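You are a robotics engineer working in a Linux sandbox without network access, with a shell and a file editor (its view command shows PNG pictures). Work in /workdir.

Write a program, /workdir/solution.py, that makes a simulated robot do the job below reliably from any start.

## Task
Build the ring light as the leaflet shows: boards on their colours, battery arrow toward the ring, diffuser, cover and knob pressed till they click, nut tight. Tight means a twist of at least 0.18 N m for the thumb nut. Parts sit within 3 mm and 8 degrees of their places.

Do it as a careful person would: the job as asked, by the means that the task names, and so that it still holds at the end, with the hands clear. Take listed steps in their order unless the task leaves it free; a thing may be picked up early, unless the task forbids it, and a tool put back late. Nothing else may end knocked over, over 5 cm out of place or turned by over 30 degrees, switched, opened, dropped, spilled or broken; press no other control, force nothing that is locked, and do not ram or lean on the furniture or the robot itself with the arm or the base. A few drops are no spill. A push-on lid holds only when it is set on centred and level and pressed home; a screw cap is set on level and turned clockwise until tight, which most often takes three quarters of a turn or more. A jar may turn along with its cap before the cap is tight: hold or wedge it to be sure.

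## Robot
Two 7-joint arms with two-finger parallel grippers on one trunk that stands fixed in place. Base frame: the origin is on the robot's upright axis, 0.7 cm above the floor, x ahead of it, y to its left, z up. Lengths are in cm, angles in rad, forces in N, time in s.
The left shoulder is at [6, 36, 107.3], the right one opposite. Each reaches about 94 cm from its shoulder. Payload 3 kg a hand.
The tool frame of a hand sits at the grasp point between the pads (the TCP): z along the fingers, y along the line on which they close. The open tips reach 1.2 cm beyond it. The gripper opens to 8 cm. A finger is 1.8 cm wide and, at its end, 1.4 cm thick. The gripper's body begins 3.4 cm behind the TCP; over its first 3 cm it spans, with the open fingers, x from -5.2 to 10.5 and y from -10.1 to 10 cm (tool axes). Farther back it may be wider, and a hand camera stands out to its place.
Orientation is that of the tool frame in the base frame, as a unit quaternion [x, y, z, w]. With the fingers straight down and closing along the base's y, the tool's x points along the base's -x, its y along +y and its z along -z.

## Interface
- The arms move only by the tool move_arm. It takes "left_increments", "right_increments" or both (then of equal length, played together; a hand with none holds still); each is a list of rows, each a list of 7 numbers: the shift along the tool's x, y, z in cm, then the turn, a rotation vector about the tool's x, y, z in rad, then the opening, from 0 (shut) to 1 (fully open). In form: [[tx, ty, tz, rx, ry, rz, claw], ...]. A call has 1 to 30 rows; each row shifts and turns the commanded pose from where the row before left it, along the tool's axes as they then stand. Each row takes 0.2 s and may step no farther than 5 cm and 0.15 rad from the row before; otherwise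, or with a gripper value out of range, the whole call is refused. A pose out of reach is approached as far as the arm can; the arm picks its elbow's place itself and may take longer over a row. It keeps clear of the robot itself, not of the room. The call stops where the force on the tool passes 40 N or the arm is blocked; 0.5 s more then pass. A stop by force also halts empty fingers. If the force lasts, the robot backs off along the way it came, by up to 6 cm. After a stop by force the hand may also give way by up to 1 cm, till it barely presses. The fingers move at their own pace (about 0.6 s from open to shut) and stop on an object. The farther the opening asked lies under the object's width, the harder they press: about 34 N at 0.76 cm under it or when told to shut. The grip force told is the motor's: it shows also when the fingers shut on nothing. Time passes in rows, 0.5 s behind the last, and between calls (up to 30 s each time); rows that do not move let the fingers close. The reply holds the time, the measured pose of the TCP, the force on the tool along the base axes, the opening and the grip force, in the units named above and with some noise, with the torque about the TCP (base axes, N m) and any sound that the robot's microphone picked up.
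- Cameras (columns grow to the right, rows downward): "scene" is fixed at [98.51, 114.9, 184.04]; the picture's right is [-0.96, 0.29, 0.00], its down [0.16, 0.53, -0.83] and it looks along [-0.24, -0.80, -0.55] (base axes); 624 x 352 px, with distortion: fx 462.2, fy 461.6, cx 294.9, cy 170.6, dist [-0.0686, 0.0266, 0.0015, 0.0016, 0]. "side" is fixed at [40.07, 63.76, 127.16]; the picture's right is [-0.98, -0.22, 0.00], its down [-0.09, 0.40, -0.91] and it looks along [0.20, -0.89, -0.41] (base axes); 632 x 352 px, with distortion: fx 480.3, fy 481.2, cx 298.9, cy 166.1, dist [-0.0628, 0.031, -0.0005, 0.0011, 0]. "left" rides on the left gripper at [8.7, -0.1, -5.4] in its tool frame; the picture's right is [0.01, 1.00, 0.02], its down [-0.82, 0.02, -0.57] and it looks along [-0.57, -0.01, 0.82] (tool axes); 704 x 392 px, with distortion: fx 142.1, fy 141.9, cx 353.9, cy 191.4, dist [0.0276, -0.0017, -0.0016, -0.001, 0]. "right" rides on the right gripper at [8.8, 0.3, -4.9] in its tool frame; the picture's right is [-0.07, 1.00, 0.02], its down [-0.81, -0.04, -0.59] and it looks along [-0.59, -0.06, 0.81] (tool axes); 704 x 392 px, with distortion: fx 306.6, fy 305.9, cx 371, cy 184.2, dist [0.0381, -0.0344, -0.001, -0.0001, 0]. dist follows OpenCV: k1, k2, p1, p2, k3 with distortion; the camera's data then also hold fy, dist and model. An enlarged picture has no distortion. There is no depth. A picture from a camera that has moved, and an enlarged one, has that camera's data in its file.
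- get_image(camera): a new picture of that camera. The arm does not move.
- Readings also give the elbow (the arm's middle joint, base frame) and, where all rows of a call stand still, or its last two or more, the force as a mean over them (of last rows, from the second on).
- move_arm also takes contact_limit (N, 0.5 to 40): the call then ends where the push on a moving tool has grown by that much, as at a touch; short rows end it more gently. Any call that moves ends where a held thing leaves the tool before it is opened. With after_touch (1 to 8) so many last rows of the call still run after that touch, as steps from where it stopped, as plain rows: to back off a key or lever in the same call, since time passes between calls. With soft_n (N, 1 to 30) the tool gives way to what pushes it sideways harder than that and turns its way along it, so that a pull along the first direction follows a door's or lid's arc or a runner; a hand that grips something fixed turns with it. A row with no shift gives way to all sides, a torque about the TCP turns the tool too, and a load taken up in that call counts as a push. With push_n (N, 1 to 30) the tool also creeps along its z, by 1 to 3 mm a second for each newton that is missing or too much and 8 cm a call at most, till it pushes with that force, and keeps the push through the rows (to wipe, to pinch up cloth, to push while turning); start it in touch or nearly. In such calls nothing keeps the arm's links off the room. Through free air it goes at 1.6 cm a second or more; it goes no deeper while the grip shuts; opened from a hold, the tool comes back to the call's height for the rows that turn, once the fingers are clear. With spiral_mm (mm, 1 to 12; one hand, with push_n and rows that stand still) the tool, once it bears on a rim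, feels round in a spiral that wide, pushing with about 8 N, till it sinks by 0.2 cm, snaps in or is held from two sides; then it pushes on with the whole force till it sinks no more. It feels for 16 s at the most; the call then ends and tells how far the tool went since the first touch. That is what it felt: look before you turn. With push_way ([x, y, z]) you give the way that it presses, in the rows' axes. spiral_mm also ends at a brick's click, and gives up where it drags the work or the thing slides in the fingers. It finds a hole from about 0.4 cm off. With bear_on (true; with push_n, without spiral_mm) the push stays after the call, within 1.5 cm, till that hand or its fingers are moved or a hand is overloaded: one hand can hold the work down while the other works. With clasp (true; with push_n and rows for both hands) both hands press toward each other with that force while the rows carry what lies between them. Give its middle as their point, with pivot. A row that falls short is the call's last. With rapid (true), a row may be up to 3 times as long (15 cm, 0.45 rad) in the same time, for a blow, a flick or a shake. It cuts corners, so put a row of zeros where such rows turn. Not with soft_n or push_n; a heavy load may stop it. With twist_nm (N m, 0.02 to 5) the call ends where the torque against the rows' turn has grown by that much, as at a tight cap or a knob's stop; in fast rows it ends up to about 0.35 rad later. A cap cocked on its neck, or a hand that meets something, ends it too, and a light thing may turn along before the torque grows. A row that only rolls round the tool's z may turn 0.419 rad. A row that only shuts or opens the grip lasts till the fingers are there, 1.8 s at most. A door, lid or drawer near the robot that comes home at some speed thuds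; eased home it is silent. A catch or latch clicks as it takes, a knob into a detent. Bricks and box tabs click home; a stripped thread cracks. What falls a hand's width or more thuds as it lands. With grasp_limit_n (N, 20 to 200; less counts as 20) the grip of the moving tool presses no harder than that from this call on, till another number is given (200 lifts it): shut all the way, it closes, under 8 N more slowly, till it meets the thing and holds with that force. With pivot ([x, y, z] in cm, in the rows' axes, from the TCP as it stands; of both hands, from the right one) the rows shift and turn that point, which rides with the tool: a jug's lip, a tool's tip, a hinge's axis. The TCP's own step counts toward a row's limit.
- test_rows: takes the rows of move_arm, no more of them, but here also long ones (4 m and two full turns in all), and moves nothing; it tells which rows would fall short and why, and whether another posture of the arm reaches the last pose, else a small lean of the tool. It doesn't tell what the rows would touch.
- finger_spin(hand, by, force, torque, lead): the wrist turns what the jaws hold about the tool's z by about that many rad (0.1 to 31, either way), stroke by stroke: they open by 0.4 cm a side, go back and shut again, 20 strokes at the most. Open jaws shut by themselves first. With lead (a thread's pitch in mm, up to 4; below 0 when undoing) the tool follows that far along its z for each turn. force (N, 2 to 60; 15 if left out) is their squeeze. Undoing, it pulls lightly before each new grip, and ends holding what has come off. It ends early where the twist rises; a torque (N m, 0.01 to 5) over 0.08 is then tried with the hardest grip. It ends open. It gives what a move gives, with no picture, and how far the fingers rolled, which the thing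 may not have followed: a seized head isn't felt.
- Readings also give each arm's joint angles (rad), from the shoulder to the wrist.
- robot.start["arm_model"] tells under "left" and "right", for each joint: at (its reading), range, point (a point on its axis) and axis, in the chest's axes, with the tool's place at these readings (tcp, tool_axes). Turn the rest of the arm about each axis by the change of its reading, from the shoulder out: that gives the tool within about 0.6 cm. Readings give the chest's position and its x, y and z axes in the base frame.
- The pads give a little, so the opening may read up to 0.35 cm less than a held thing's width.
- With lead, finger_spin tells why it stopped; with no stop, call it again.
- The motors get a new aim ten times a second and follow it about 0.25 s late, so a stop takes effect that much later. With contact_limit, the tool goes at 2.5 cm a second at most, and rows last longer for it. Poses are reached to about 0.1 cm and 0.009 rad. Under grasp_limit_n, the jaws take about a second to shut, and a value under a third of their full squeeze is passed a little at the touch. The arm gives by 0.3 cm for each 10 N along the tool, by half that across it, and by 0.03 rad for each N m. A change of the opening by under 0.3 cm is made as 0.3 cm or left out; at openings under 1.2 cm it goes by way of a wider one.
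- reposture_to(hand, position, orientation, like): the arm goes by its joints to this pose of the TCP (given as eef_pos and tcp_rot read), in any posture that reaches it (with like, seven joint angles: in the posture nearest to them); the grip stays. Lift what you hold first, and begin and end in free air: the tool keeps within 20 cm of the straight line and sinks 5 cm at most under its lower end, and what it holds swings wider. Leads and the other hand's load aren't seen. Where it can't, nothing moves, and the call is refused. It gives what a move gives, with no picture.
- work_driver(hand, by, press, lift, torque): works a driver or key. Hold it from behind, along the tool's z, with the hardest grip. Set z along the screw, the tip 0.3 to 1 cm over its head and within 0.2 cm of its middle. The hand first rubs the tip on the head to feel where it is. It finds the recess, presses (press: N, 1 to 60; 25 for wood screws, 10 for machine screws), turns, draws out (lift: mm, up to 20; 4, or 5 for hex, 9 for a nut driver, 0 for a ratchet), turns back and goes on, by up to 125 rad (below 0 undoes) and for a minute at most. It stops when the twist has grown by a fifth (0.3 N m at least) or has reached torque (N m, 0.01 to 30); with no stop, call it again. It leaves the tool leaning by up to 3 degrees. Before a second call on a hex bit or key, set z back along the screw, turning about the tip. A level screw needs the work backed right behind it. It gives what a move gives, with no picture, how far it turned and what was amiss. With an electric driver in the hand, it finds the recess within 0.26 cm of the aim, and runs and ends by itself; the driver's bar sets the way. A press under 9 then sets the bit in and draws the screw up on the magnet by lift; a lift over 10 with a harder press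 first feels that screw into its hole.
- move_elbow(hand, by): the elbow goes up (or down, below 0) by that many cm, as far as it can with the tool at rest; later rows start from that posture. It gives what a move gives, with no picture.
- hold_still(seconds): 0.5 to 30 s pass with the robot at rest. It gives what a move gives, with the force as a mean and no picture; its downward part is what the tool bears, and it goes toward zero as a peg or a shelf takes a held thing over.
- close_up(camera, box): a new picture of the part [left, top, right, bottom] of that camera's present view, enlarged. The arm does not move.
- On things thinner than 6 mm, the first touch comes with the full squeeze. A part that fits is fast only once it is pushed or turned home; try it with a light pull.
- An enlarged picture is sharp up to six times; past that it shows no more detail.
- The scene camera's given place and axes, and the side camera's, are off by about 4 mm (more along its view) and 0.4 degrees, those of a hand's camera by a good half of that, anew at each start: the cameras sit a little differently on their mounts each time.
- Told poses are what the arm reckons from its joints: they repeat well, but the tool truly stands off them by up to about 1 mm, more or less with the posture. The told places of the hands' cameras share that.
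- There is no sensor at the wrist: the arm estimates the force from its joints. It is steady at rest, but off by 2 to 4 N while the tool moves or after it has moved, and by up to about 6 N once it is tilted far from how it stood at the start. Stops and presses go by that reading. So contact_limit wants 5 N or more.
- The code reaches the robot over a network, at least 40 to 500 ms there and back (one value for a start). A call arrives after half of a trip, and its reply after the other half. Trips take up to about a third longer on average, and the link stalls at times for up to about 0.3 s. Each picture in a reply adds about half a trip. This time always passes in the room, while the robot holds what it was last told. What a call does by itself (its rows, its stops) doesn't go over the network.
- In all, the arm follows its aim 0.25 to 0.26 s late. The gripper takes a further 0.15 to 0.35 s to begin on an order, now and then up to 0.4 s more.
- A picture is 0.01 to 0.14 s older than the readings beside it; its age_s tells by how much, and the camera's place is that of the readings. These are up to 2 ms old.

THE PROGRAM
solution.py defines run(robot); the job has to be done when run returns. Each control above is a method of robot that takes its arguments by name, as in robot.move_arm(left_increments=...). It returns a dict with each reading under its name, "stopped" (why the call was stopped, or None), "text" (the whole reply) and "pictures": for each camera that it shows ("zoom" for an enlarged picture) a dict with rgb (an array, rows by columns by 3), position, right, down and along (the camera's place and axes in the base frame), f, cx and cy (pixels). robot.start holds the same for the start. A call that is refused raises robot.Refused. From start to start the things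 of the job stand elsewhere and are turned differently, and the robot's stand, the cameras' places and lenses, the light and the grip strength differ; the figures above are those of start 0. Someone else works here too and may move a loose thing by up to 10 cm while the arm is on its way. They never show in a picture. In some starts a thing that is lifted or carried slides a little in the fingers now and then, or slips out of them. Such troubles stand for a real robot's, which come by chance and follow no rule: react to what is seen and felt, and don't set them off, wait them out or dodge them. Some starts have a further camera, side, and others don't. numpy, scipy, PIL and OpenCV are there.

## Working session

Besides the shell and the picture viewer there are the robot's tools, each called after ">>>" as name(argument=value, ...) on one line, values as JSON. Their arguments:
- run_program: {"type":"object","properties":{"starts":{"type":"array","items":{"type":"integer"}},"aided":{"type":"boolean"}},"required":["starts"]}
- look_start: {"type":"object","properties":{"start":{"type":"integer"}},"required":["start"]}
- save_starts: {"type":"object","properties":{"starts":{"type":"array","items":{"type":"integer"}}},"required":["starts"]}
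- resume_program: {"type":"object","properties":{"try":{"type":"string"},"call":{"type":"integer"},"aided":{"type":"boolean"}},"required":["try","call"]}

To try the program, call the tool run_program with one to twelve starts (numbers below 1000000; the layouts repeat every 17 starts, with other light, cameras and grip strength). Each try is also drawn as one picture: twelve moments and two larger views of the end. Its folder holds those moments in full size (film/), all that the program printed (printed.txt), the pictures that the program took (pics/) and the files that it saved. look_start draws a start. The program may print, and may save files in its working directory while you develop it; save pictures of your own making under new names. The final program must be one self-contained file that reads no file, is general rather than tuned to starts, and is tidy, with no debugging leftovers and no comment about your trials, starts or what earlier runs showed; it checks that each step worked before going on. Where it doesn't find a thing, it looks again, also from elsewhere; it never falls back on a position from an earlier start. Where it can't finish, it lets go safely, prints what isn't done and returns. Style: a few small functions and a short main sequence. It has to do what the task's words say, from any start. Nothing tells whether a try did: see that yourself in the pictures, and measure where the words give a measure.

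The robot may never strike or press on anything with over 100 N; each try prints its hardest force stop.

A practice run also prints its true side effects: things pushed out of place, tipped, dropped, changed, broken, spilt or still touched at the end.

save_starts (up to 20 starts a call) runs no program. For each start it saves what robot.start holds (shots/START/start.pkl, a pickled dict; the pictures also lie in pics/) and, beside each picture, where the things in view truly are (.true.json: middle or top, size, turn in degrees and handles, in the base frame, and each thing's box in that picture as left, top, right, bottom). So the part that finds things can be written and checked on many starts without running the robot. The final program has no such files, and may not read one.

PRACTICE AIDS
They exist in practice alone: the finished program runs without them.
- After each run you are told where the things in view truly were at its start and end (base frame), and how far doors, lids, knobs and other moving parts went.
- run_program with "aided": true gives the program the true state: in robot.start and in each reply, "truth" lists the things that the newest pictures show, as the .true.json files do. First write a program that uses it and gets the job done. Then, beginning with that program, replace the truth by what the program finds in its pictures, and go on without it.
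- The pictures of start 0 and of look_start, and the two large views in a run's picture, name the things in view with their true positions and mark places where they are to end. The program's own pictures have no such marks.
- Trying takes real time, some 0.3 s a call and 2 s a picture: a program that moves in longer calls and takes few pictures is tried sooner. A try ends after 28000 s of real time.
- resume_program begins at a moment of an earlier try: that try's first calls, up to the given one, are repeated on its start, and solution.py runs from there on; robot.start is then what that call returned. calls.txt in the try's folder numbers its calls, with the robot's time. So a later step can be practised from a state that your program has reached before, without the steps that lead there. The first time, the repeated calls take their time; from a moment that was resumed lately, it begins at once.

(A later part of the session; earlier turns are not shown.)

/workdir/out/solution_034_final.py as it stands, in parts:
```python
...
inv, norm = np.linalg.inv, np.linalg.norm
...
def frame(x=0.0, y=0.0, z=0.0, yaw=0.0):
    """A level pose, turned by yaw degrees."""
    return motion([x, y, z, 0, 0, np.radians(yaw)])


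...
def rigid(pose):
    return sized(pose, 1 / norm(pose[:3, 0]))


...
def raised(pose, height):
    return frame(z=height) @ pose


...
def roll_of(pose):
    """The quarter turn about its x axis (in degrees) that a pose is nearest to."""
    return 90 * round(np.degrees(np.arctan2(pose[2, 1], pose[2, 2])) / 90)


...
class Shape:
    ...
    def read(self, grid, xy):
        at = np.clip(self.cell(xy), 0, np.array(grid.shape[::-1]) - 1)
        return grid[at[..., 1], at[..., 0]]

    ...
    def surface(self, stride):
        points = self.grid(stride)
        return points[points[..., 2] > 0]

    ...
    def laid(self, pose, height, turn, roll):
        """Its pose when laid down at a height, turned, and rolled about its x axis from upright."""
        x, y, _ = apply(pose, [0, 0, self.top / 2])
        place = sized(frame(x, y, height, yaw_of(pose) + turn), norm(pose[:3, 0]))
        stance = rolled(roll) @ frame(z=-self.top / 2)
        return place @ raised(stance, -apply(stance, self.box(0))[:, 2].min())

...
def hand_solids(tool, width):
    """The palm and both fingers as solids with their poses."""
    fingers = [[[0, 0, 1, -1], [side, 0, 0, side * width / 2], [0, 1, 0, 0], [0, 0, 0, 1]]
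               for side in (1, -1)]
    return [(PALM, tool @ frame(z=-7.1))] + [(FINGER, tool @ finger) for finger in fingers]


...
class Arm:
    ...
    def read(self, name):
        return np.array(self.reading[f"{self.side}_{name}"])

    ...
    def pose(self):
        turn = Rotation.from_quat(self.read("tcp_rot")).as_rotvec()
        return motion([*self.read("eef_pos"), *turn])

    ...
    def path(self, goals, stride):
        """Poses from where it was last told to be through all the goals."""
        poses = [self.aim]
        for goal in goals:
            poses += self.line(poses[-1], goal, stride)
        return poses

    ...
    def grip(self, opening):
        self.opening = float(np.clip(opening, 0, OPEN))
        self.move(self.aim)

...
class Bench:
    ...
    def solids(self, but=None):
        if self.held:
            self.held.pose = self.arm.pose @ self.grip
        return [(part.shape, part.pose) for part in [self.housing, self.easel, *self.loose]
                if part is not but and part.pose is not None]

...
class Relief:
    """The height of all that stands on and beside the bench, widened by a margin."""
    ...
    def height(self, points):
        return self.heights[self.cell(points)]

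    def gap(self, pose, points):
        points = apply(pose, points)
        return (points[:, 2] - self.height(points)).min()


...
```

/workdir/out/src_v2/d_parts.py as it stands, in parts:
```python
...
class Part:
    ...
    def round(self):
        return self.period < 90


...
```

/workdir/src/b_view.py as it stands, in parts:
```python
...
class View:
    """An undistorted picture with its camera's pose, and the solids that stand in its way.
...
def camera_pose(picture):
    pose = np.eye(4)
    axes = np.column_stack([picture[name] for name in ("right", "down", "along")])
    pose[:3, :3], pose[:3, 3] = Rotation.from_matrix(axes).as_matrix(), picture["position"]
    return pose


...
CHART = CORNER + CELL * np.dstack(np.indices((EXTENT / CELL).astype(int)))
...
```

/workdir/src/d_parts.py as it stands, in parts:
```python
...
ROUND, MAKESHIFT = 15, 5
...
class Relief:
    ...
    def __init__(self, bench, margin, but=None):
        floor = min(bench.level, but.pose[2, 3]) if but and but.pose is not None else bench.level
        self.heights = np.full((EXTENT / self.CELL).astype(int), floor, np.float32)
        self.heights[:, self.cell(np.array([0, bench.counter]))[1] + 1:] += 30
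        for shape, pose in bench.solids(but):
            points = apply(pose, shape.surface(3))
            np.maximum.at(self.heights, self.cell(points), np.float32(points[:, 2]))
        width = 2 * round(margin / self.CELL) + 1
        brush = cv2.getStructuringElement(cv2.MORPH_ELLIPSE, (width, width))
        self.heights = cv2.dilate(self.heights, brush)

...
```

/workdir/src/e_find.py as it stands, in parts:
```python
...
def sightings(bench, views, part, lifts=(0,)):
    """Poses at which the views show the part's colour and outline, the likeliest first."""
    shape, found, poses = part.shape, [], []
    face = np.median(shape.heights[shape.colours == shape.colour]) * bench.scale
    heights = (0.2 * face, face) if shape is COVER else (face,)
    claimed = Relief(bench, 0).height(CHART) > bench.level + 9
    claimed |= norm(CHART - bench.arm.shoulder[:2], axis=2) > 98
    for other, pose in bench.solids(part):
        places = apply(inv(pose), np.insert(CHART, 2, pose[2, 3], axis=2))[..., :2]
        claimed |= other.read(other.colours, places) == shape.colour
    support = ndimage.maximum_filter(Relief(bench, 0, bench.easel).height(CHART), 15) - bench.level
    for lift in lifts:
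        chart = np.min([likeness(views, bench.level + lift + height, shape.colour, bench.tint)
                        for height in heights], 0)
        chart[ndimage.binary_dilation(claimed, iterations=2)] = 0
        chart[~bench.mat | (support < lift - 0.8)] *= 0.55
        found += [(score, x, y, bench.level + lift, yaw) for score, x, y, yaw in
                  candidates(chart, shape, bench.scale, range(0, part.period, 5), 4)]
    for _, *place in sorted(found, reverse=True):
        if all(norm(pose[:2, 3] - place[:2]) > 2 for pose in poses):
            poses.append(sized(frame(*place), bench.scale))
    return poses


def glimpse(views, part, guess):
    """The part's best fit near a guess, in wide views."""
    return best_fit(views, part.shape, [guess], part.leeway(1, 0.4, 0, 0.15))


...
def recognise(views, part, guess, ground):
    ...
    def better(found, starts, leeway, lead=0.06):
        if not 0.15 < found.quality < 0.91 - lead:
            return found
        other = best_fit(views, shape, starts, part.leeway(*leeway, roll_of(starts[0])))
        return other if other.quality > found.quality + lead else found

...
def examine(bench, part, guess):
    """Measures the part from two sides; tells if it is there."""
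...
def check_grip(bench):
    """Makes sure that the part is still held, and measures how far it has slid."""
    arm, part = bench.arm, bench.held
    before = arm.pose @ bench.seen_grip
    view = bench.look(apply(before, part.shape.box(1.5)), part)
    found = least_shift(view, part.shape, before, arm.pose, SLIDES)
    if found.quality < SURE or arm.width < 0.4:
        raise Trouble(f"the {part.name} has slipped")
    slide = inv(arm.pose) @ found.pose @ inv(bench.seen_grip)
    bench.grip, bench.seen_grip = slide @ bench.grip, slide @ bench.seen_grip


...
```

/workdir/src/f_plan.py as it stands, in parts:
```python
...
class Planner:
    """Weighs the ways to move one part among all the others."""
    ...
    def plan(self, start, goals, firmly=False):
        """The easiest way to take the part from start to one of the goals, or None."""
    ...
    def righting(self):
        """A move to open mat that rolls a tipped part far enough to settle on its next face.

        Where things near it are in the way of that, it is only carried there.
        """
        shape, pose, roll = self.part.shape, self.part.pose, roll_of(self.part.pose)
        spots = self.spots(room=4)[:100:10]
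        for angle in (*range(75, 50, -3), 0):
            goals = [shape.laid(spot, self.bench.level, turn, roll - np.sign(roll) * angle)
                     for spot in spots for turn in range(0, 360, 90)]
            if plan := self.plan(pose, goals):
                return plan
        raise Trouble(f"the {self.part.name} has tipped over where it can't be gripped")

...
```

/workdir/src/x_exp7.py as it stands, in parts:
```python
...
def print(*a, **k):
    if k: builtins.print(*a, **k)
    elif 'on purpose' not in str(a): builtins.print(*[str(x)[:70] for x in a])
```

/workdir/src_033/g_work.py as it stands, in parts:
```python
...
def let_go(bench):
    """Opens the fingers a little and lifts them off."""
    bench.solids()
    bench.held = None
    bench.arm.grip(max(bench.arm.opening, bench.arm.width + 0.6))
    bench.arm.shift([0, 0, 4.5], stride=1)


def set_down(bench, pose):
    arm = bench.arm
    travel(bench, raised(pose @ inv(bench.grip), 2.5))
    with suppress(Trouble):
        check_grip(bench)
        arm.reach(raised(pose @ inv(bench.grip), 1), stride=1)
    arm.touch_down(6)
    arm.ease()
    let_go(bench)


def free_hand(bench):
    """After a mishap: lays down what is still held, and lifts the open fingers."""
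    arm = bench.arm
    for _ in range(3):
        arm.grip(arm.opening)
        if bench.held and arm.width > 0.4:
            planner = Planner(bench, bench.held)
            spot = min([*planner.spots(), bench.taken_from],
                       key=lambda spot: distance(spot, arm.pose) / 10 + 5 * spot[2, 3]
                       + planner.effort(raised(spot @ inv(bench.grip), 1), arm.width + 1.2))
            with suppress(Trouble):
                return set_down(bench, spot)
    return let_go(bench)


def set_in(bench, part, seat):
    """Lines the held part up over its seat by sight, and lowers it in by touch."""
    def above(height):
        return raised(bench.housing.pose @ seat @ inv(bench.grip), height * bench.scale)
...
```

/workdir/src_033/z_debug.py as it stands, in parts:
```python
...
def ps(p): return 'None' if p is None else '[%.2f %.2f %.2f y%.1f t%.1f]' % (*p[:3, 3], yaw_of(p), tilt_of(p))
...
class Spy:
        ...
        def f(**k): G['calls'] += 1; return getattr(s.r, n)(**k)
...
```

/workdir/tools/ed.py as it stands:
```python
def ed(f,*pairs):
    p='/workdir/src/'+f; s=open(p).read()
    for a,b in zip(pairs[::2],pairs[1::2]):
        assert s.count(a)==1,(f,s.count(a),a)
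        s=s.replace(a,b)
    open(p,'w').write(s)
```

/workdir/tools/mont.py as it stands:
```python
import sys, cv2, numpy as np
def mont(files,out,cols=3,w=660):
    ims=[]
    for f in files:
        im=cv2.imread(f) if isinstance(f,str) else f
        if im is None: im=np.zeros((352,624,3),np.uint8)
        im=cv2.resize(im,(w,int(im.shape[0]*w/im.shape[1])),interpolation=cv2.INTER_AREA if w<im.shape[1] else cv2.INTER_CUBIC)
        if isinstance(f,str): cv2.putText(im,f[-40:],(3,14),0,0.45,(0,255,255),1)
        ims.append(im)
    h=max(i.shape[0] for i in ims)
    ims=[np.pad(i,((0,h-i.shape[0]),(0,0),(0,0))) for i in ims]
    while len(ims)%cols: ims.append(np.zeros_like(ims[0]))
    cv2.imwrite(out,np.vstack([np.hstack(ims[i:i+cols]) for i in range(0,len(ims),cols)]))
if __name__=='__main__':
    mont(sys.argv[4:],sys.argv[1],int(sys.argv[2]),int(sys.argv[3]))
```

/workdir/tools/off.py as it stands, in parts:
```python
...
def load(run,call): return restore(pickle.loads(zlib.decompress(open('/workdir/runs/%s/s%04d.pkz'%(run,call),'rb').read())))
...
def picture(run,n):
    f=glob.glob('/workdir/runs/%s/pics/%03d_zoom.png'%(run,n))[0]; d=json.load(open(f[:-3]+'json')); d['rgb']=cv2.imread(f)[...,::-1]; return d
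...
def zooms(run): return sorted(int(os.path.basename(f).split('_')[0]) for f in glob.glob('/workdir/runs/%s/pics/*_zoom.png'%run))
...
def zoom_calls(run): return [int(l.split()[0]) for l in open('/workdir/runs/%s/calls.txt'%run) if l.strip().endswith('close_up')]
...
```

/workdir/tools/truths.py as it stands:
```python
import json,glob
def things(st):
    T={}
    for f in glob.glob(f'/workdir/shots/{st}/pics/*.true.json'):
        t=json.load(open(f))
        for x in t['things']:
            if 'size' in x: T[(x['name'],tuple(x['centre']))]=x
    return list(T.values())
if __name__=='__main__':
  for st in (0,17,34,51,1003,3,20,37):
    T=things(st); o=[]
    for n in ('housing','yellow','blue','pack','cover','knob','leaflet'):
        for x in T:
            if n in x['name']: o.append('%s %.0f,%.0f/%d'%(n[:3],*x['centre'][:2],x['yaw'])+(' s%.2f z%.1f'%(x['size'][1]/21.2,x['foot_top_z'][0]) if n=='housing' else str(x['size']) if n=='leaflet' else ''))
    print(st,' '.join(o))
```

View /tmp/m.png

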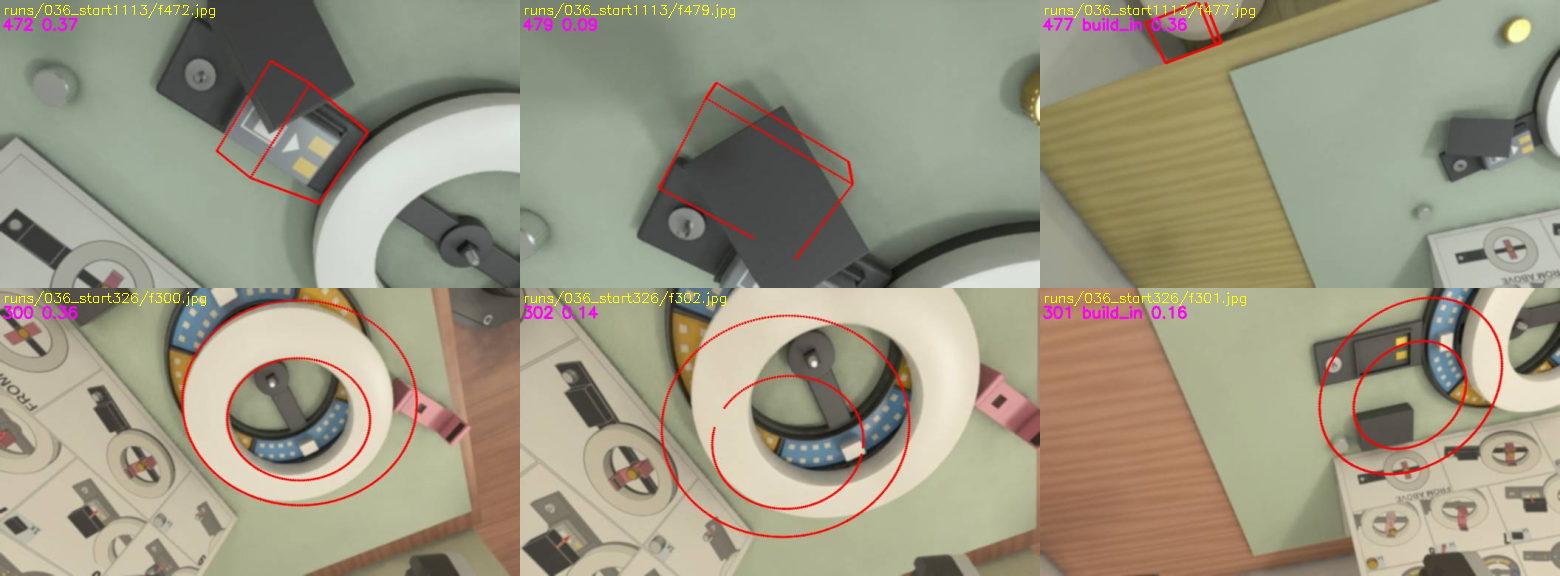

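```bash
cd /workdir && cp -r src src_036 && cat /tmp/t17.py; PYTHONPATH=tools python3 - <<'E'
from ed import ed
ed('e_find.py', "claimed = Relief(bench, 0).height(CHART) > bench.level + 9", "claimed = Relief(bench, 0, part).height(CHART) > bench.level + 9",
   "if not 0.15 < found.quality < 0.91 - lead:", "if not 0.05 < found.quality < 0.91 - lead:")
E
python3 tools/t14.py 036_start1113 812 812 all;  python3 tools/t14.py 036_start1113 838 838 all
```

```text
exec(open('/workdir/tools/off.py').read())
for run,c,name in (('030_start198',428,'battery'),('026_start310',368,'battery'),('030_start306',574,'battery')):
    S=sorted(int(f[-8:-4]) for f in glob.glob('/workdir/runs/%s/*.pkz'%run)); zc=zoom_calls(run); zs=zooms(run)
    b=load(run,max(s for s in S if s<=c)); p=[q for q in b.loose if q.name==name][0]; G['tag']='take_stock'
    i=min(k for k,x in enumerate(zc) if x>c); views=[]
    for n in zs[i:i+5]:
        pic=picture(run,n); views.append(View(pic,b.mount,hand_solids(camera_pose(pic)@inv(b.arm.camera),8)))
    print(run,[(ps(g),round(float(glimpse(views,p,g).quality),2)) for g in sightings(b,views,p,(0,1.1,2.2,3.3))])
036_start1113 812 cover False [73.25 -33.50 76.08 y110.0 t0.0] => True [74.78 -32.19 77.88 y-99.2 t28.4] q0.90 sunk0.00 u[-0.0, -0.0, 0.24, 0.22] 8s
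036_start1113 838 cover False [73.25 -33.50 76.08 y110.0 t0.0] => True [74.77 -32.20 77.86 y-99.4 t28.1] q0.89 sunk0.00 u[0.0, -0.0, 0.05, 0.05] 9s
```

```bash
cd /workdir && cat > /tmp/t22.py <<'E'
exec(open('/workdir/tools/off.py').read())
for run,c,name in (('036_start326',506,'diffuser'),('036_start1113',798,'cover')):
    S=sorted(int(f[-8:-4]) for f in glob.glob('/workdir/runs/%s/*.pkz'%run)); zc=zoom_calls(run); zs=zooms(run)
    b=load(run,max(s for s in S if s<=c)); p=[q for q in b.loose if q.name==name][0]; G['tag']='take_stock'
    i=min(k for k,x in enumerate(zc) if x>c); views=[]
    for n in zs[i:i+5]:
        pic=picture(run,n); views.append(View(pic,b.mount,hand_solids(camera_pose(pic)@inv(b.arm.camera),8)))
    gs=sightings(b,views,p,(0,1.1,2.2,3.3))
    print(run,[(ps(g),round(float(glimpse(views,p,g).quality),2)) for g in gs])
    # examine with the two pictures before the survey
    V=[]
    for n in zs[i-2:i]:
        pic=picture(run,n); V.append(View(pic,b.mount,hand_solids(camera_pose(pic)@inv(b.arm.camera),8)+b.solids(p)))
    feet=p.shape.surface(12)*[1,1,0]
    fallen=raised(p.pose,-Relief(b,0,p).gap(p.pose,feet))
    for g in [fallen]+gs[:1]:
        W=list(V); look_from=lambda *a: W and [W.pop(0)]
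        print(ps(g), examine(b,p,g), ps(p.pose))
E
python3 /tmp/t22.py
```

```text
036_start326 [('[71.75 -17.00 76.73 y0.0 t0.0]', 0.7), ('[76.50 -34.25 76.73 y0.0 t0.0]', 0.19)]
[71.90 -17.47 77.43 y-2.8 t0.1] True [71.93 -17.06 76.88 y-2.8 t2.5]
[71.75 -17.00 76.73 y0.0 t0.0] True [71.93 -17.06 76.88 y-0.0 t2.5]
036_start1113 [('[73.25 -33.50 76.08 y110.0 t0.0]', 0.19), ('[50.50 -8.50 79.38 y95.0 t0.0]', 0.3), ('[49.75 -16.00 79.38 y90.0 t0.0]', 0.15), ('[38.50 -10.00 79.38 y115.0 t0.0]', 0.24), ('[35.00 -4.00 76.08 y85.0 t0.0]', 0.21), ('[54.50 -64.75 76.08 y90.0 t0.0]', 0.36), ('[52.50 -32.50 77.18 y95.0 t0.0]', 0.38)]
[77.21 -29.94 78.94 y106.5 t0.4] False [77.21 -29.94 82.91 y106.5 t0.4]
[73.25 -33.50 76.08 y110.0 t0.0] True [74.77 -32.18 77.90 y-99.3 t28.2]
```

```bash
cd /workdir && grep -n -B22 -A8 "passed its limit" runs/036_start326/log.txt | cut -c1-190 | head -50; grep -n -A60 "^DROP knob" runs/036_start1113/log.txt | grep -v "  fit " | cut -c1-200 | head -20; tail -3 runs/036_start1113/log.txt | cut -c1-200
```

```text
682-      fit 453 track v1 dof3 q0.83 n171 mm [ 0.1 -0.1  0. ] deg [-0. -0. -0.]
683-      fit 454 track v2 dof3 q0.86 n342 mm [-0.  0.  0.] deg [-0. -0.  0.]
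684-    settle 2 [-0.19  0.19 -0.13]
685-    bear [8] [] 7 F [2.  2.2 8.4] rel [0.00 0.04 0.30 y0.1 t0.4] 
686-    ease [] [] 2 F [3.  0.  0.2] rel [0.01 0.03 0.30 y0.1 t0.3] 
687-      fit 455 examine x1 dof4 q0.67 n1322 [71.51 -21.39 74.61 y-92.7 t0.0]
688-      fit 456 examine x9 dof1 q0.68 n1322 [71.51 -21.39 74.61 y-92.7 t0.0]
689-  examine housing [71.65 -21.52 74.53 y-93.0 t0.0] -> True [71.51 -21.39 74.53 y-92.7 t0.0] call 845 t=1536 real 1650
690-      fit 457 examine x2 dof4 q0.86 n801 [70.82 -37.95 75.84 y-92.9 t0.0]
691-      fit 458 examine x1 dof2 q0.97 n144 [70.82 -37.94 75.84 y-92.9 t0.0]
692-      fit 459 examine x1 dof2 q0.33 n144 [70.84 -37.82 75.84 y87.1 t0.0]
693-      fit 460 examine x1 dof2 q0.00 n0 [70.82 -37.95 78.06 y-92.9 t180.0]
694-      fit 461 examine x1 dof2 q0.00 n0 [70.82 -37.95 78.06 y87.1 t180.0]
695-  examine battery [70.81 -38.01 75.91 y-92.9 t0.3] -> True [70.82 -37.95 75.84 y-92.9 t0.0] call 849 t=1547 real 1657
696-  seat_taken 0 [0.07 0.09 0.22 y-0.1 t0.0]
697-  press ousing [74.5, 78.0] y pack [75.8, 78.1] call 850 t=1547 real 1659
698-    settle 6 [ 0.02 -0.85  0.66]
699-    bear [12] [] 5 F [-2.5  0.8 10.8] tcp [ 70.84 -37.85  79.07] tw 44 Mz 0.22 w 0.00 
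700-    bear [18] [] 2 F [-5.6  0.4 17.3] tcp [ 70.84 -37.86  79.08] tw 44 Mz 0.21 w 0.00 
701-    bear [24] [] 1 F [-8.8  0.1 23.9] tcp [ 70.84 -37.85  79.08] tw 44 Mz 0.21 w 0.00 
702-    bear [29] [] 2 F [-8.2 -0.9 28.9] tcp [ 70.84 -37.85  79.07] tw 44 Mz 0.23 w 0.00 
703-    bear [33] [] 2 F [-5.3 -0.3 31.7] tcp [ 70.84 -37.85  79.07] tw 44 Mz 0.23 w 0.00 
704:    move [] [] 1 F [-0.9  0.5  1.8] tcp [ 70.68 -37.83  79.05] tw 44 Mz 0.14 w 0.00 stops so far: 1, the hardest at 40 N | stopped in row 1 (right hand): the force on the tool passed its
705:    ease [] [] 3 F [-0.9  0.5  1.8] tcp [ 70.68 -37.83  79.05] tw 44 Mz 0.14 w 0.00 stops so far: 1, the hardest at 40 N | stopped in row 1 (right hand): the force on the tool passed its
706-  pressed ousing [74.5, 78.0] y pack [75.6, 77.8]
707-      fit 462 examine x2 dof4 q0.84 n692 [70.84 -37.93 75.56 y-92.9 t0.0]
708-      fit 463 examine x12 dof4 q0.84 n693 [70.84 -37.93 75.56 y-92.9 t0.0]
709-      fit 464 examine x3 dof6 q0.86 n690 [70.88 -37.94 75.56 y-93.1 t1.3]
710-      fit 465 examine x1 dof2 q0.96 n144 [70.84 -37.92 75.56 y-92.9 t0.0]
711-      fit 466 examine x1 dof2 q0.33 n144 [70.84 -37.80 75.56 y87.1 t0.0]
712-      fit 467 examine x1 dof2 q0.00 n0 [70.84 -37.93 77.77 y-92.9 t180.0]
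713-      fit 468 examine x1 dof2 q0.00 n0 [70.84 -37.93 77.77 y87.1 t180.0]
1270:DROP knob [([85.0, -38.5, 76.8], 133.0, 0), ([91.0, -40.9, 43.8], -87.0, 0)]
1271-  free_hand w 0.00 call 1500 t=2951 real 3889
1273-  examine housing [72.80 -15.10 76.08 y-70.7 t0.0] -> True [72.80 -15.11 76.08 y-70.7 t0.0] call 1509 t=2966 real 3899
1275-  examine knob [84.98 -38.34 84.64 y79.0 t0.2] -> False [84.98 -38.34 84.64 y79.0 t0.2] call 1513 t=2974 real 3905
1276-  survey 0 call 1513 t=2974 real 3905
1277-  stock cover[51.64 -8.59 73.29 y92.9 t0.0] knob[84.98 -38.34 84.64 y79.0 t0.2]
1292-  examine knob [76.00 -11.50 79.38 y5.0 t0.0] -> False [84.98 -38.34 84.64 y79.0 t0.2] call 1528 t=3005 real 3939
1299-  examine knob [77.50 -16.00 79.38 y5.0 t0.0] -> False [84.98 -38.34 84.64 y79.0 t0.2] call 1532 t=3021 real 3957
1301-  examine knob [38.50 -7.75 77.18 y5.0 t0.0] -> False [84.98 -38.34 84.64 y79.0 t0.2] call 1536 t=3037 real 3967
1303-  examine knob [89.00 -33.50 77.18 y5.0 t0.0] -> False [84.98 -38.34 84.64 y79.0 t0.2] call 1542 t=3048 real 3974
1304-  survey -18 call 1542 t=3048 real 3974
1305-  stock cover[51.64 -8.59 73.29 y92.9 t0.0] knob[103.20 -39.81 76.17 y5.0 t0.0]
1313-  examine knob [102.25 -40.75 76.08 y5.0 t0.0] -> False [103.20 -39.81 76.17 y5.0 t0.0] call 1553 t=3066 real 3989
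1320-  examine knob [78.00 -33.50 78.28 y5.0 t0.0] -> False [103.20 -39.81 76.17 y5.0 t0.0] call 1557 t=3077 real 4007
1329-  examine knob [85.00 -38.50 76.08 y5.0 t0.0] -> True [85.00 -38.51 76.08 y5.0 t0.0] call 1561 t=3096 real 4028
1330-  seat_taken None [6.80 4.05 -1.40 y75.7 t0.0]
    ease [] [] 2 F [2.9 0.3 1.9] tcp [ 79.37 -33.81  80.15] tw -27 Mz -0.04 w 0.00 
  pressed 
END call 1627 t=3187 real 4149
```

```bash
cd /workdir && PYTHONPATH=tools python3 - <<'E'
from ed import ed
ed('g_work.py', '''    arm = bench.arm
    for _ in range(3):
        arm.grip(arm.opening)
        if bench.held and arm.width > 0.4:
            planner = Planner(bench, bench.held)
''', '''    arm, part = bench.arm, bench.held
    for _ in range(3):
        arm.grip(arm.opening)
        if bench.held and arm.width > 0.4:
            planner = Planner(bench, part)
''', '''                return set_down(bench, spot)
    return let_go(bench)
''', '''                set_down(bench, spot)
                return
    let_go(bench)
    if part:  # it has fallen onto what lies below
        fall = Relief(bench, 0, part).gap(part.pose, part.shape.surface(12) * [1, 1, 0])
        part.pose = raised(part.pose, -max(fall, 0))
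''')
ed('f_plan.py', '''        for angle in (*range(75, 50, -3), 0):
            goals = [shape.laid(spot, self.bench.level, turn, roll - np.sign(roll) * angle)
                     for spot in spots for turn in range(0, 360, 90)]
            if plan := self.plan(pose, goals):
''', '''        any_axle = self.part.period == ROUND and abs(roll) == 180
        for angle, spin in itertools.product((*range(75, 50, -3), 0),
                                             range(0, 180, 30) if any_axle else [0]):
            self.part.pose = pose @ frame(yaw=spin)
            goals = [shape.laid(spot, self.bench.level, turn, roll - np.sign(roll) * angle)
                     for spot in spots for turn in range(0, 360, 90)]
            if plan := self.plan(self.part.pose, goals):
''')
ed('d_parts.py', '''        floor = min(bench.level, but.pose[2, 3]) if but and but.pose is not None else bench.level
''', '''        floor = but.pose[2, 3] if but and but.pose is not None else bench.level
        floor = np.clip(floor, bench.level - 0.6, bench.level)
''')
E
cat > /tmp/t23.py <<'E'
exec(open('/workdir/tools/off.py').read())
run='036_start326'
S=sorted(int(f[-8:-4]) for f in glob.glob('/workdir/runs/%s/*.pkz'%run)); print([s for s in S if s>1760])
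b=load(run,1787); p=[q for q in b.loose if q.name=='knob'][0]; print(ps(p.pose), roll_of(p.pose))
t=time.time(); pl=Planner(b,p).righting(); print(time.time()-t, ps(p.pose), ps(pl.goal), pl.cost, ps(rigid(p.pose)@pl.grasp.tool), ps(rigid(pl.goal)@pl.grasp.tool))
E
python3 /tmp/t23.py; grep -n "mat" shots/0/pics/*scene*.true.json | head -3; python3 - <<'E'
import sys; sys.path.insert(0,'/workdir/tools')
from truths import things
for t in things(0): print(t['name'], t['foot_top_z'])
E
```

```text
[1768, 1787, 1796, 1800, 1809, 1813, 1822, 1826]
[75.88 -42.54 76.26 y-0.0 t180.0] -180
7.289290904998779 [75.88 -42.54 76.26 y-120.0 t180.0] [70.00 -54.28 76.47 y180.0 t123.0] 16.281054558815132 [76.01 -42.61 76.33 y-30.0 t171.0] [70.00 -54.29 76.63 y-90.0 t132.0]
ring light housing [74.7, 78.1]
yellow light board [74.7, 76.5]
blue light board [74.7, 76.5]
yellow light board [74.7, 76.5]
blue light board [74.7, 76.5]
battery pack [74.7, 76.9]
phone cradle [74.7, 78.9]
battery cover [74.7, 77.3]
diffuser ring [74.7, 77.0]
thumb nut [74.7, 76.2]
dimmer knob [74.7, 76.3]
green backdrop board [73.8, 74.7]
```

```bash
cd /workdir && sed -i 's/bench.level - 0.6, bench.level)$/bench.level - 1.2, bench.level)/' src/d_parts.py && grep -n "floor" src/d_parts.py && cat src/x_exp7.py && cat src/[a-h]_*.py src/z_debug.py src/x_exp7.py > solution.py && python3 -m py_compile solution.py
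```

```text
78:        floor = but.pose[2, 3] if but and but.pose is not None else bench.level
79:        floor = np.clip(floor, bench.level - 1.2, bench.level)
80:        self.heights = np.full((EXTENT / self.CELL).astype(int), floor, np.float32)

_set_in, _build_in, DROPPED = set_in, build_in, set()
def truth_of(bench, p):
    return [(t['centre'], t['yaw'], t.get('tilt')) for t in bench.arm.robot.get_image(camera='scene').get('truth', []) if {'battery': 'pack'}.get(p.name, p.name.split()[0]) in t['name']]
def set_in(bench, p, seat):
    if p in DROPPED: return _set_in(bench, p, seat)
    DROPPED.add(p); arm = bench.arm; rng = np.random.default_rng(int(arm.reading['time']*10))
    goal = raised(bench.housing.pose @ seat @ inv(bench.grip), p.entry + 1.8); back = (arm.pose - goal)[:2, 3]
    goal = frame(*back / norm(back) * rng.uniform(0.5, min(9, norm(back)))) @ goal
    top = p.shape.surface(16); cloud = np.vstack([hand_points(arm.width+1), apply(bench.grip, top * [1, 1, 0])])
    goal = raised(goal, 2 - Relief(bench, 1.0, p).gap(goal, cloud))
    travel(bench, goal); arm.grip(arm.width + 1); bench.solids(); arm.shift([0, 0, 2]); arm.grip(0); log('DROP', p.name, truth_of(bench, p))
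    raise Trouble('dropped on purpose')
def build_in(bench, p):
    if getattr(p, 'lost', 0): return False
    try: return _build_in(bench, p)
    except Trouble as e:
        log('LOST', p.name, truth_of(bench, p)); print('LOST', p.name); p.lost = 1; return False
def _run(robot):
    bench, idle = Bench(robot, kit()), Arm(robot, "left")
    idle.reach(hand(*idle.shoulder + [32, 2, 3], 0)); set_up(bench); parts = list(bench.loose)
    lay_boards(bench, parts[:4])
    for p in parts[4:]: build_in(bench, p)
STANDS = (0, -18)
import builtins
def print(*a, **k):
    if k: builtins.print(*a, **k)
    elif 'on purpose' not in str(a): builtins.print(*[str(x)[:70] for x in a])
```

>>> run_program(starts=[1105,1107,1111], aided=true)

```text
start 1105: the program ran to its end; ended at 1997 s after 1185 calls; force stops 0; side effects: none; picture: runs/037_start1105/film.png
truly, at the start (base frame, cm): ring light housing middle [70.3, -29.4, 76.4], turned -95.0 degrees; yellow light board middle [62.2, -57.7, 75.6], turned 82.0 degrees; blue light board middle [55.7, -55.7, 75.6], turned -120.0 degrees; yellow light board middle [79.7, -57.5, 75.6], turned 80.0 degrees; blue light board middle [69.2, -57.7, 75.6], turned 67.0 degrees; battery pack middle [54.9, -41.7, 75.8], turned 121.0 degrees; phone cradle middle [57.0, -11.2, 76.8], turned -169.0 degrees; battery cover middle [80.0, -40.5, 76.0], turned 85.0 degrees; diffuser ring middle [72.5, 0.8, 75.8], turned 27.0 degrees; thumb nut middle [54.7, -30.6, 75.5], turned -134.0 degrees; dimmer knob middle [77.7, -49.0, 75.5], turned -40.0 degrees; green backdrop board middle [78.3, -27.6, 74.2], turned -95.0 degrees; pair of orange shorts middle [73.1, 37.9, 93.6], its own corners (two of the hem, then the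 upper outer ends) [[69.0, 39.4, 90.4], [68.2, 27.5, 90.5], [78.9, 25.4, 90.8], [82.9, 39.2, 90.6]], the middle of its top edge [74.5, 30.0, 90.5], 18% lying open
truly, at the end (base frame, cm): ring light housing middle [70.3, -29.5, 76.4], turned -95.0 degrees; yellow light board middle [79.0, -23.7, 76.6], turned -97.0 degrees; blue light board middle [70.2, -30.7, 76.6], turned 175.0 degrees; yellow light board middle [63.0, -22.1, 76.6], turned 85.0 degrees; blue light board middle [71.6, -14.8, 76.6], turned -5.0 degrees; battery pack middle [69.5, -39.0, 76.8], turned -95.0 degrees; phone cradle middle [70.9, -22.8, 78.3], turned 81.0 degrees; battery cover middle [69.4, -38.9, 77.0], turned 85.0 degrees; diffuser ring middle [70.9, -22.8, 76.9], turned 27.0 degrees; thumb nut middle [68.6, -25.5, 76.1], turned -100.0 degrees; dimmer knob middle [68.9, -45.1, 77.0], turned -17.0 degrees; green backdrop board middle [78.3, -27.6, 74.2], turned -95.0 degrees; ring light leaflet middle [94.7, -29.1, 87.7], turned -95.0 degrees; pair of orange shorts middle [73.1, 37.9, 93.6], its own corners (two of the hem, then the upper outer ends) [[69.0, 39.4, 90.4], [68.2, 27.5, 90.5], [78.9, 25.4, 90.8], [82.9, 39.2, 90.6]], the middle of its top edge [74.5, 30.0, 90.5], 18% lying open; neck piece middle [67.3, -38.9, 42.0], turned -95.0 degrees; plywood slice middle [66.3, -49.5, 41.8], turned -95.0 degrees
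battery: stopped in row 1 (right hand): the held thing left the tool; 
nut: the nut has tipped over where it can't be gripped
nut: the nut has tipped over where it can't be gripped
nut: the nut has tipped over where it can't be gripped
nut: the nut has tipped over where it can't be gripped
LOST nut

start 1107: the program ran to its end; ended at 5124 s after 3404 calls; force stops 0; side effects: none; picture: runs/037_start1107/film.png
truly, at the start (base frame, cm): ring light housing middle [72.5, -24.4, 76.4], turned -100.0 degrees; yellow light board middle [67.4, -51.8, 75.5], turned -113.0 degrees; blue light board middle [58.5, -51.1, 75.5], turned 81.0 degrees; yellow light board middle [73.6, -53.3, 75.5], turned 73.0 degrees; blue light board middle [82.3, -53.0, 75.5], turned 113.0 degrees; battery pack middle [59.7, -39.1, 75.7], turned -80.0 degrees; phone cradle middle [61.9, -4.1, 76.8], turned -149.0 degrees; battery cover middle [83.2, -35.3, 76.0], turned 84.0 degrees; diffuser ring middle [76.6, 7.1, 75.8], turned 16.0 degrees; thumb nut middle [60.7, -27.2, 75.4], turned 35.0 degrees; dimmer knob middle [81.3, -43.0, 75.5], turned 87.0 degrees; pair of orange shorts middle [74.0, 39.7, 93.6], its own corners (two of the hem, then the upper outer ends) [[70.0, 41.1, 90.4], [69.4, 29.1, 90.4], [80.2, 27.3, 90.7], [83.8, 41.1, 90.5]], the middle of its top edge [75.6, 31.8, 90.4], 18% lying open; green backdrop board middle [81.3, -22.5, 74.2], turned -95.0 degrees
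truly, at the end (base frame, cm): ring light housing middle [72.3, -24.7, 76.4], turned -99.0 degrees; yellow light board middle [81.2, -19.3, 76.6], turned -100.0 degrees; blue light board middle [72.0, -26.1, 76.6], turned 172.0 degrees; yellow light board middle [65.3, -16.8, 76.6], turned 81.0 degrees; blue light board middle [75.9, -15.2, 75.8], turned -7.0 degrees; battery pack middle [70.8, -34.2, 76.8], turned -99.0 degrees; phone cradle middle [62.1, -4.4, 76.8], turned -148.0 degrees; battery cover middle [70.8, -34.2, 77.0], turned 81.0 degrees; diffuser ring middle [74.0, -9.0, 77.9], turned 17.0 degrees; thumb nut middle [54.7, -34.2, 75.4], turned 38.0 degrees; dimmer knob middle [69.9, -40.4, 77.0], turned 108.0 degrees; green backdrop board middle [81.4, -22.5, 74.2], turned -95.0 degrees; ring light leaflet middle [97.6, -23.8, 87.8], turned -95.0 degrees; pair of orange shorts middle [74.0, 39.7, 93.6], its own corners (two of the hem, then the upper outer ends) [[70.0, 41.1, 90.4], [69.4, 29.1, 90.4], [80.2, 27.3, 90.7], [83.8, 41.1, 90.5]], the middle of its top edge [75.6, 31.8, 90.4], 18% lying open; neck piece middle [70.0, -37.7, 42.0], turned -94.0 degrees; plywood slice middle [69.1, -48.8, 41.7], turned -94.0 degrees
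yellow board: the yellow board is no longer where it was
blue board: the blue board is not to be seen
blue board: the blue board is not to be seen
blue board: the blue board is not to be seen
blue board: the blue board is not to be seen
LOST blue board
diffuser: the diffuser does not go in
diffuser: the diffuser does not go in
diffuser: the diffuser does not go in
diffuser: the diffuser does not go in
LOST diffuser
cradle: the cradle is not to be seen
cradle: the cradle is not to be seen
cradle: the cradle is not to be seen
cradle: the cradle is not to be seen
LOST cradle
LOST nut

start 1111: the program ran to its end; ended at 2574 s after 1424 calls; force stops 0; side effects: none; picture: runs/037_start1111/film.png
truly, at the start (base frame, cm): ring light housing middle [76.5, -15.4, 77.9], turned -97.0 degrees; yellow light board middle [88.7, -46.8, 77.1], turned 126.0 degrees; blue light board middle [73.3, -48.0, 77.1], turned -97.0 degrees; yellow light board middle [79.8, -46.5, 77.1], turned 92.0 degrees; blue light board middle [63.8, -48.5, 77.1], turned 61.0 degrees; battery pack middle [66.7, -29.5, 77.3], turned -19.0 degrees; phone cradle middle [61.5, 3.1, 78.2], turned -31.0 degrees; battery cover middle [84.3, -27.1, 77.5], turned 73.0 degrees; diffuser ring middle [75.0, 14.6, 77.3], turned 75.0 degrees; thumb nut middle [64.9, -21.8, 77.0], turned -86.0 degrees; dimmer knob middle [86.6, -34.3, 77.1], turned 121.0 degrees; pair of orange shorts middle [66.9, 48.4, 95.2], its own corners (two of the hem, then the upper outer ends) [[62.6, 49.1, 92.0], [64.0, 37.2, 92.0], [74.9, 37.0, 92.3], [76.4, 51.3, 92.1]], the middle of its top edge [69.7, 40.8, 92.0], 18% lying open; green backdrop board middle [83.6, -13.9, 75.8], turned -88.0 degrees
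truly, at the end (base frame, cm): ring light housing middle [76.5, -15.5, 77.9], turned -95.0 degrees; yellow light board middle [96.5, -41.5, 77.1], turned 125.0 degrees; blue light board middle [77.8, -2.2, 78.1], turned -5.0 degrees; yellow light board middle [69.8, -8.8, 78.1], turned 84.0 degrees; blue light board middle [76.3, -16.7, 78.1], turned 174.0 degrees; battery pack middle [75.8, -24.3, 78.3], turned -95.0 degrees; phone cradle middle [77.1, -9.4, 79.6], turned -96.0 degrees; battery cover middle [75.7, -24.2, 78.5], turned 85.0 degrees; diffuser ring middle [77.1, -9.4, 78.3], turned 73.0 degrees; thumb nut middle [77.1, -9.4, 79.1], turned 164.0 degrees; dimmer knob middle [75.2, -30.0, 78.4], turned 22.0 degrees; green backdrop board middle [83.6, -13.9, 75.8], turned -88.0 degrees; ring light leaflet middle [99.2, -13.2, 89.1], turned -88.0 degrees; pair of orange shorts middle [66.9, 48.4, 95.2], its own corners (two of the hem, then the upper outer ends) [[62.6, 49.1, 92.0], [64.0, 37.2, 92.0], [74.9, 37.0, 92.3], [76.4, 51.3, 92.1]], the middle of its top edge [69.7, 40.8, 92.0], 18% lying open; neck piece middle [74.6, -28.2, 43.6], turned -85.0 degrees; plywood slice middle [75.4, -38.8, 43.3], turned -85.0 degrees
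yellow board: the yellow board is no longer where it was
yellow board: the yellow board can't be reached where it lies
yellow board: the yellow board can't be reached where it lies
yellow board: the yellow board can't be reached where it lies
yellow board: the yellow board can't be reached where it lies
LOST yellow board
```

```bash
cd /workdir; grep -v "  fit " runs/037_start1111/log.txt | sed -n 1,32p | cut -c1-260; ls runs/037_start1111/*.pkz | head -8
```

```text
  survey 0 call 1 t=0 real 2
  housing [77.31 -8.80 76.32 y-97.0 t0.0] level 76.36
  easel [90.23 -12.76 76.36 y2.6 t0.0] counter 31.5 tint [ 0.02 -0.19  4.99]
    bear [6] [] 9 F [-2.5 -1.8  4.8] tcp [73.34 -8.26 77.5 ] tw -74 Mz 0.00 w 0.00 
    ease [] [] 1 F [-0.4 -0.8  1.1] tcp [73.34 -8.26 77.5 ] tw -75 Mz -0.02 w 0.00 
  felt 76.30
  cal [77.27 -9.32 76.30 y-97.3 t0.0] s 0.9699 mount [-0.2838, -0.2539, 0.1025, -0.0014, -0.0039, 0.0007]
  stock yellow[87.95 -47.36 76.35 y-144.5 t0.0] yellow[78.92 -46.58 76.38 y-177.5 t0.0] blue b[62.96 -48.08 76.44 y151.0 t0.0] blue b[74.18 -48.13 76.36 y-6.5 t0.0] diffus[75.02 14.57 76.35 y10.0 t0.0] batter[66.71 -29.45 76.32 y-19.6 t0.0] cover[84.33 -27.09 
== yellow board call 35 t=89 real 133
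  examine housing [77.27 -9.32 76.30 y-97.3 t0.0] -> True [77.30 -9.31 76.30 y-97.3 t0.0] call 40 t=116 real 154
  examine yellow board [87.95 -47.36 76.35 y-144.5 t0.0] -> True [87.91 -47.35 76.30 y-144.3 t0.0] call 44 t=129 real 163
  seat_taken None [7.33 -37.51 -1.00 y-137.0 t0.0]
  pick yellow board pitch -18 w 1.75 open 2.95 h 1.95 twist -1 stretch 70.4 call 44 t=129 real 163
  TROUBLE in track the yellow board is no longer where it was
  TROUBLE in pick the yellow board is no longer where it was
  free_hand w 2.94 call 48 t=135 real 170
  examine housing [77.30 -9.31 76.30 y-97.3 t0.0] -> True [77.28 -9.31 76.30 y-97.3 t0.0] call 57 t=151 real 186
  examine yellow board [87.87 -47.40 76.30 y-144.3 t0.0] -> False [87.87 -47.40 76.30 y-144.3 t0.0] call 61 t=165 real 196
  survey 0 call 61 t=165 real 196
  stock yellow[95.36 -42.07 76.48 y-144.9 t0.0] yellow[78.92 -46.58 76.38 y-177.5 t0.0] blue b[62.96 -48.08 76.44 y151.0 t0.0] blue b[74.18 -48.13 76.36 y-6.5 t0.0] diffus[75.02 14.57 76.35 y10.0 t0.0] batter[66.71 -29.45 76.32 y-19.6 t0.0] cover[84.33 -27.09 
  examine yellow board [95.50 -42.00 76.30 y-145.0 t0.0] -> True [95.44 -42.05 76.30 y-144.9 t0.0] call 75 t=206 real 234
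  seat_taken None [14.36 -31.12 -1.00 y-137.6 t0.0]
  drag yellow board at [ 1.41 -1.51  1.84] pitch 42 twist 139 stretch 70.1 way [-8.98  0.61  0.  ] call 75 t=206 real 234
    bear [8] [] 8 F [-2.3 -0.8  8.8] tcp [ 93.64 -41.6   78.76] tw 139 Mz 0.08 w 0.00 
    ease [] [] 0 F [-0.1 -0.3 -1.4] tcp [ 84.5  -40.97  77.98] tw 139 Mz -0.03 w 0.00 
  examine housing [77.28 -9.31 76.30 y-97.3 t0.0] -> True [77.28 -9.34 76.30 y-97.3 t0.0] call 95 t=249 real 280
  examine yellow board [86.46 -41.45 76.30 y-144.9 t0.0] -> False [86.46 -41.45 76.30 y-144.9 t0.0] call 99 t=262 real 289
  survey 0 call 99 t=262 real 289
  stock yellow[95.48 -42.07 76.44 y-145.0 t0.0] yellow[78.92 -46.58 76.38 y-177.5 t0.0] blue b[62.96 -48.08 76.44 y151.0 t0.0] blue b[74.18 -48.13 76.36 y-6.5 t0.0] diffus[75.02 14.57 76.35 y10.0 t0.0] batter[66.71 -29.45 76.32 y-19.6 t0.0] cover[84.33 -27.09 
  examine yellow board [95.50 -42.00 76.30 y-145.0 t0.0] -> True [95.50 -42.08 76.30 y-144.9 t0.0] call 113 t=300 real 325
  seat_taken None [14.42 -31.10 -1.00 y-137.6 t0.0]
  drag yellow board at [ 1.41 -1.51  1.84] pitch 42 twist 139 stretch 70.2 way [-8.98  0.61  0.  ] call 113 t=300 real 325
runs/037_start1111/s0040.pkz
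runs/037_start1111/s0044.pkz
runs/037_start1111/s0057.pkz
runs/037_start1111/s0075.pkz
runs/037_start1111/s0095.pkz
runs/037_start1111/s0113.pkz
runs/037_start1111/s0132.pkz
runs/037_start1111/s0150.pkz
```

```bash
cd /workdir && grep -n "DROP blue\|LOST blue" runs/037_start1107/log.txt; grep -n -A40 "^DROP nut" runs/037_start1105/log.txt | grep -v "  fit " | cut -c1-200 | head -12
```

```text
255:DROP blue board [([69.2, -30.9, 77.6], 171.0, 0), ([82.3, -53.0, 75.5], 113.0, 0)]
360:DROP blue board [([72.3, -25.8, 76.6], 171.0, 0), ([77.0, -13.5, 76.1], -20.0, 180)]
499:LOST blue board [([72.3, -25.8, 76.6], 171.0, 0), ([77.0, -13.5, 76.1], -20.0, 180)]
944:DROP nut [([68.6, -25.5, 76.1], -100.0, 146)]
945-  free_hand w 0.00 call 1028 t=1735 real 2156
947-  examine housing [70.91 -22.96 74.66 y-95.5 t0.0] -> True [70.92 -22.96 74.66 y-95.5 t0.0] call 1037 t=1748 real 2165
957-  examine nut [65.87 -25.37 74.67 y-5.3 t0.3] -> True [68.17 -25.48 76.82 y175.7 t150.8] call 1041 t=1756 real 2175
958-  seat_taken None [2.62 -2.37 -0.15 y-88.8 t150.8]
959-  free_hand w 7.99 call 1041 t=1756 real 2179
961-  examine housing [70.92 -22.96 74.66 y-95.5 t0.0] -> True [70.89 -22.97 74.66 y-95.5 t0.0] call 1050 t=1775 real 2190
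969-  examine nut [68.17 -25.48 76.82 y28.5 t150.8] -> True [68.19 -25.49 76.75 y-144.5 t149.5] call 1054 t=1783 real 2198
970-  seat_taken None [2.63 -2.31 -0.21 y-49.1 t149.5]
971-  free_hand w 7.99 call 1054 t=1783 real 2202
973-  examine housing [70.89 -22.97 74.66 y-95.5 t0.0] -> True [70.90 -22.95 74.66 y-95.5 t0.0] call 1063 t=1803 real 2214
981-  examine nut [68.19 -25.49 76.75 y62.8 t149.5] -> True [68.19 -25.48 76.75 y65.8 t149.5] call 1067 t=1810 real 2223
```

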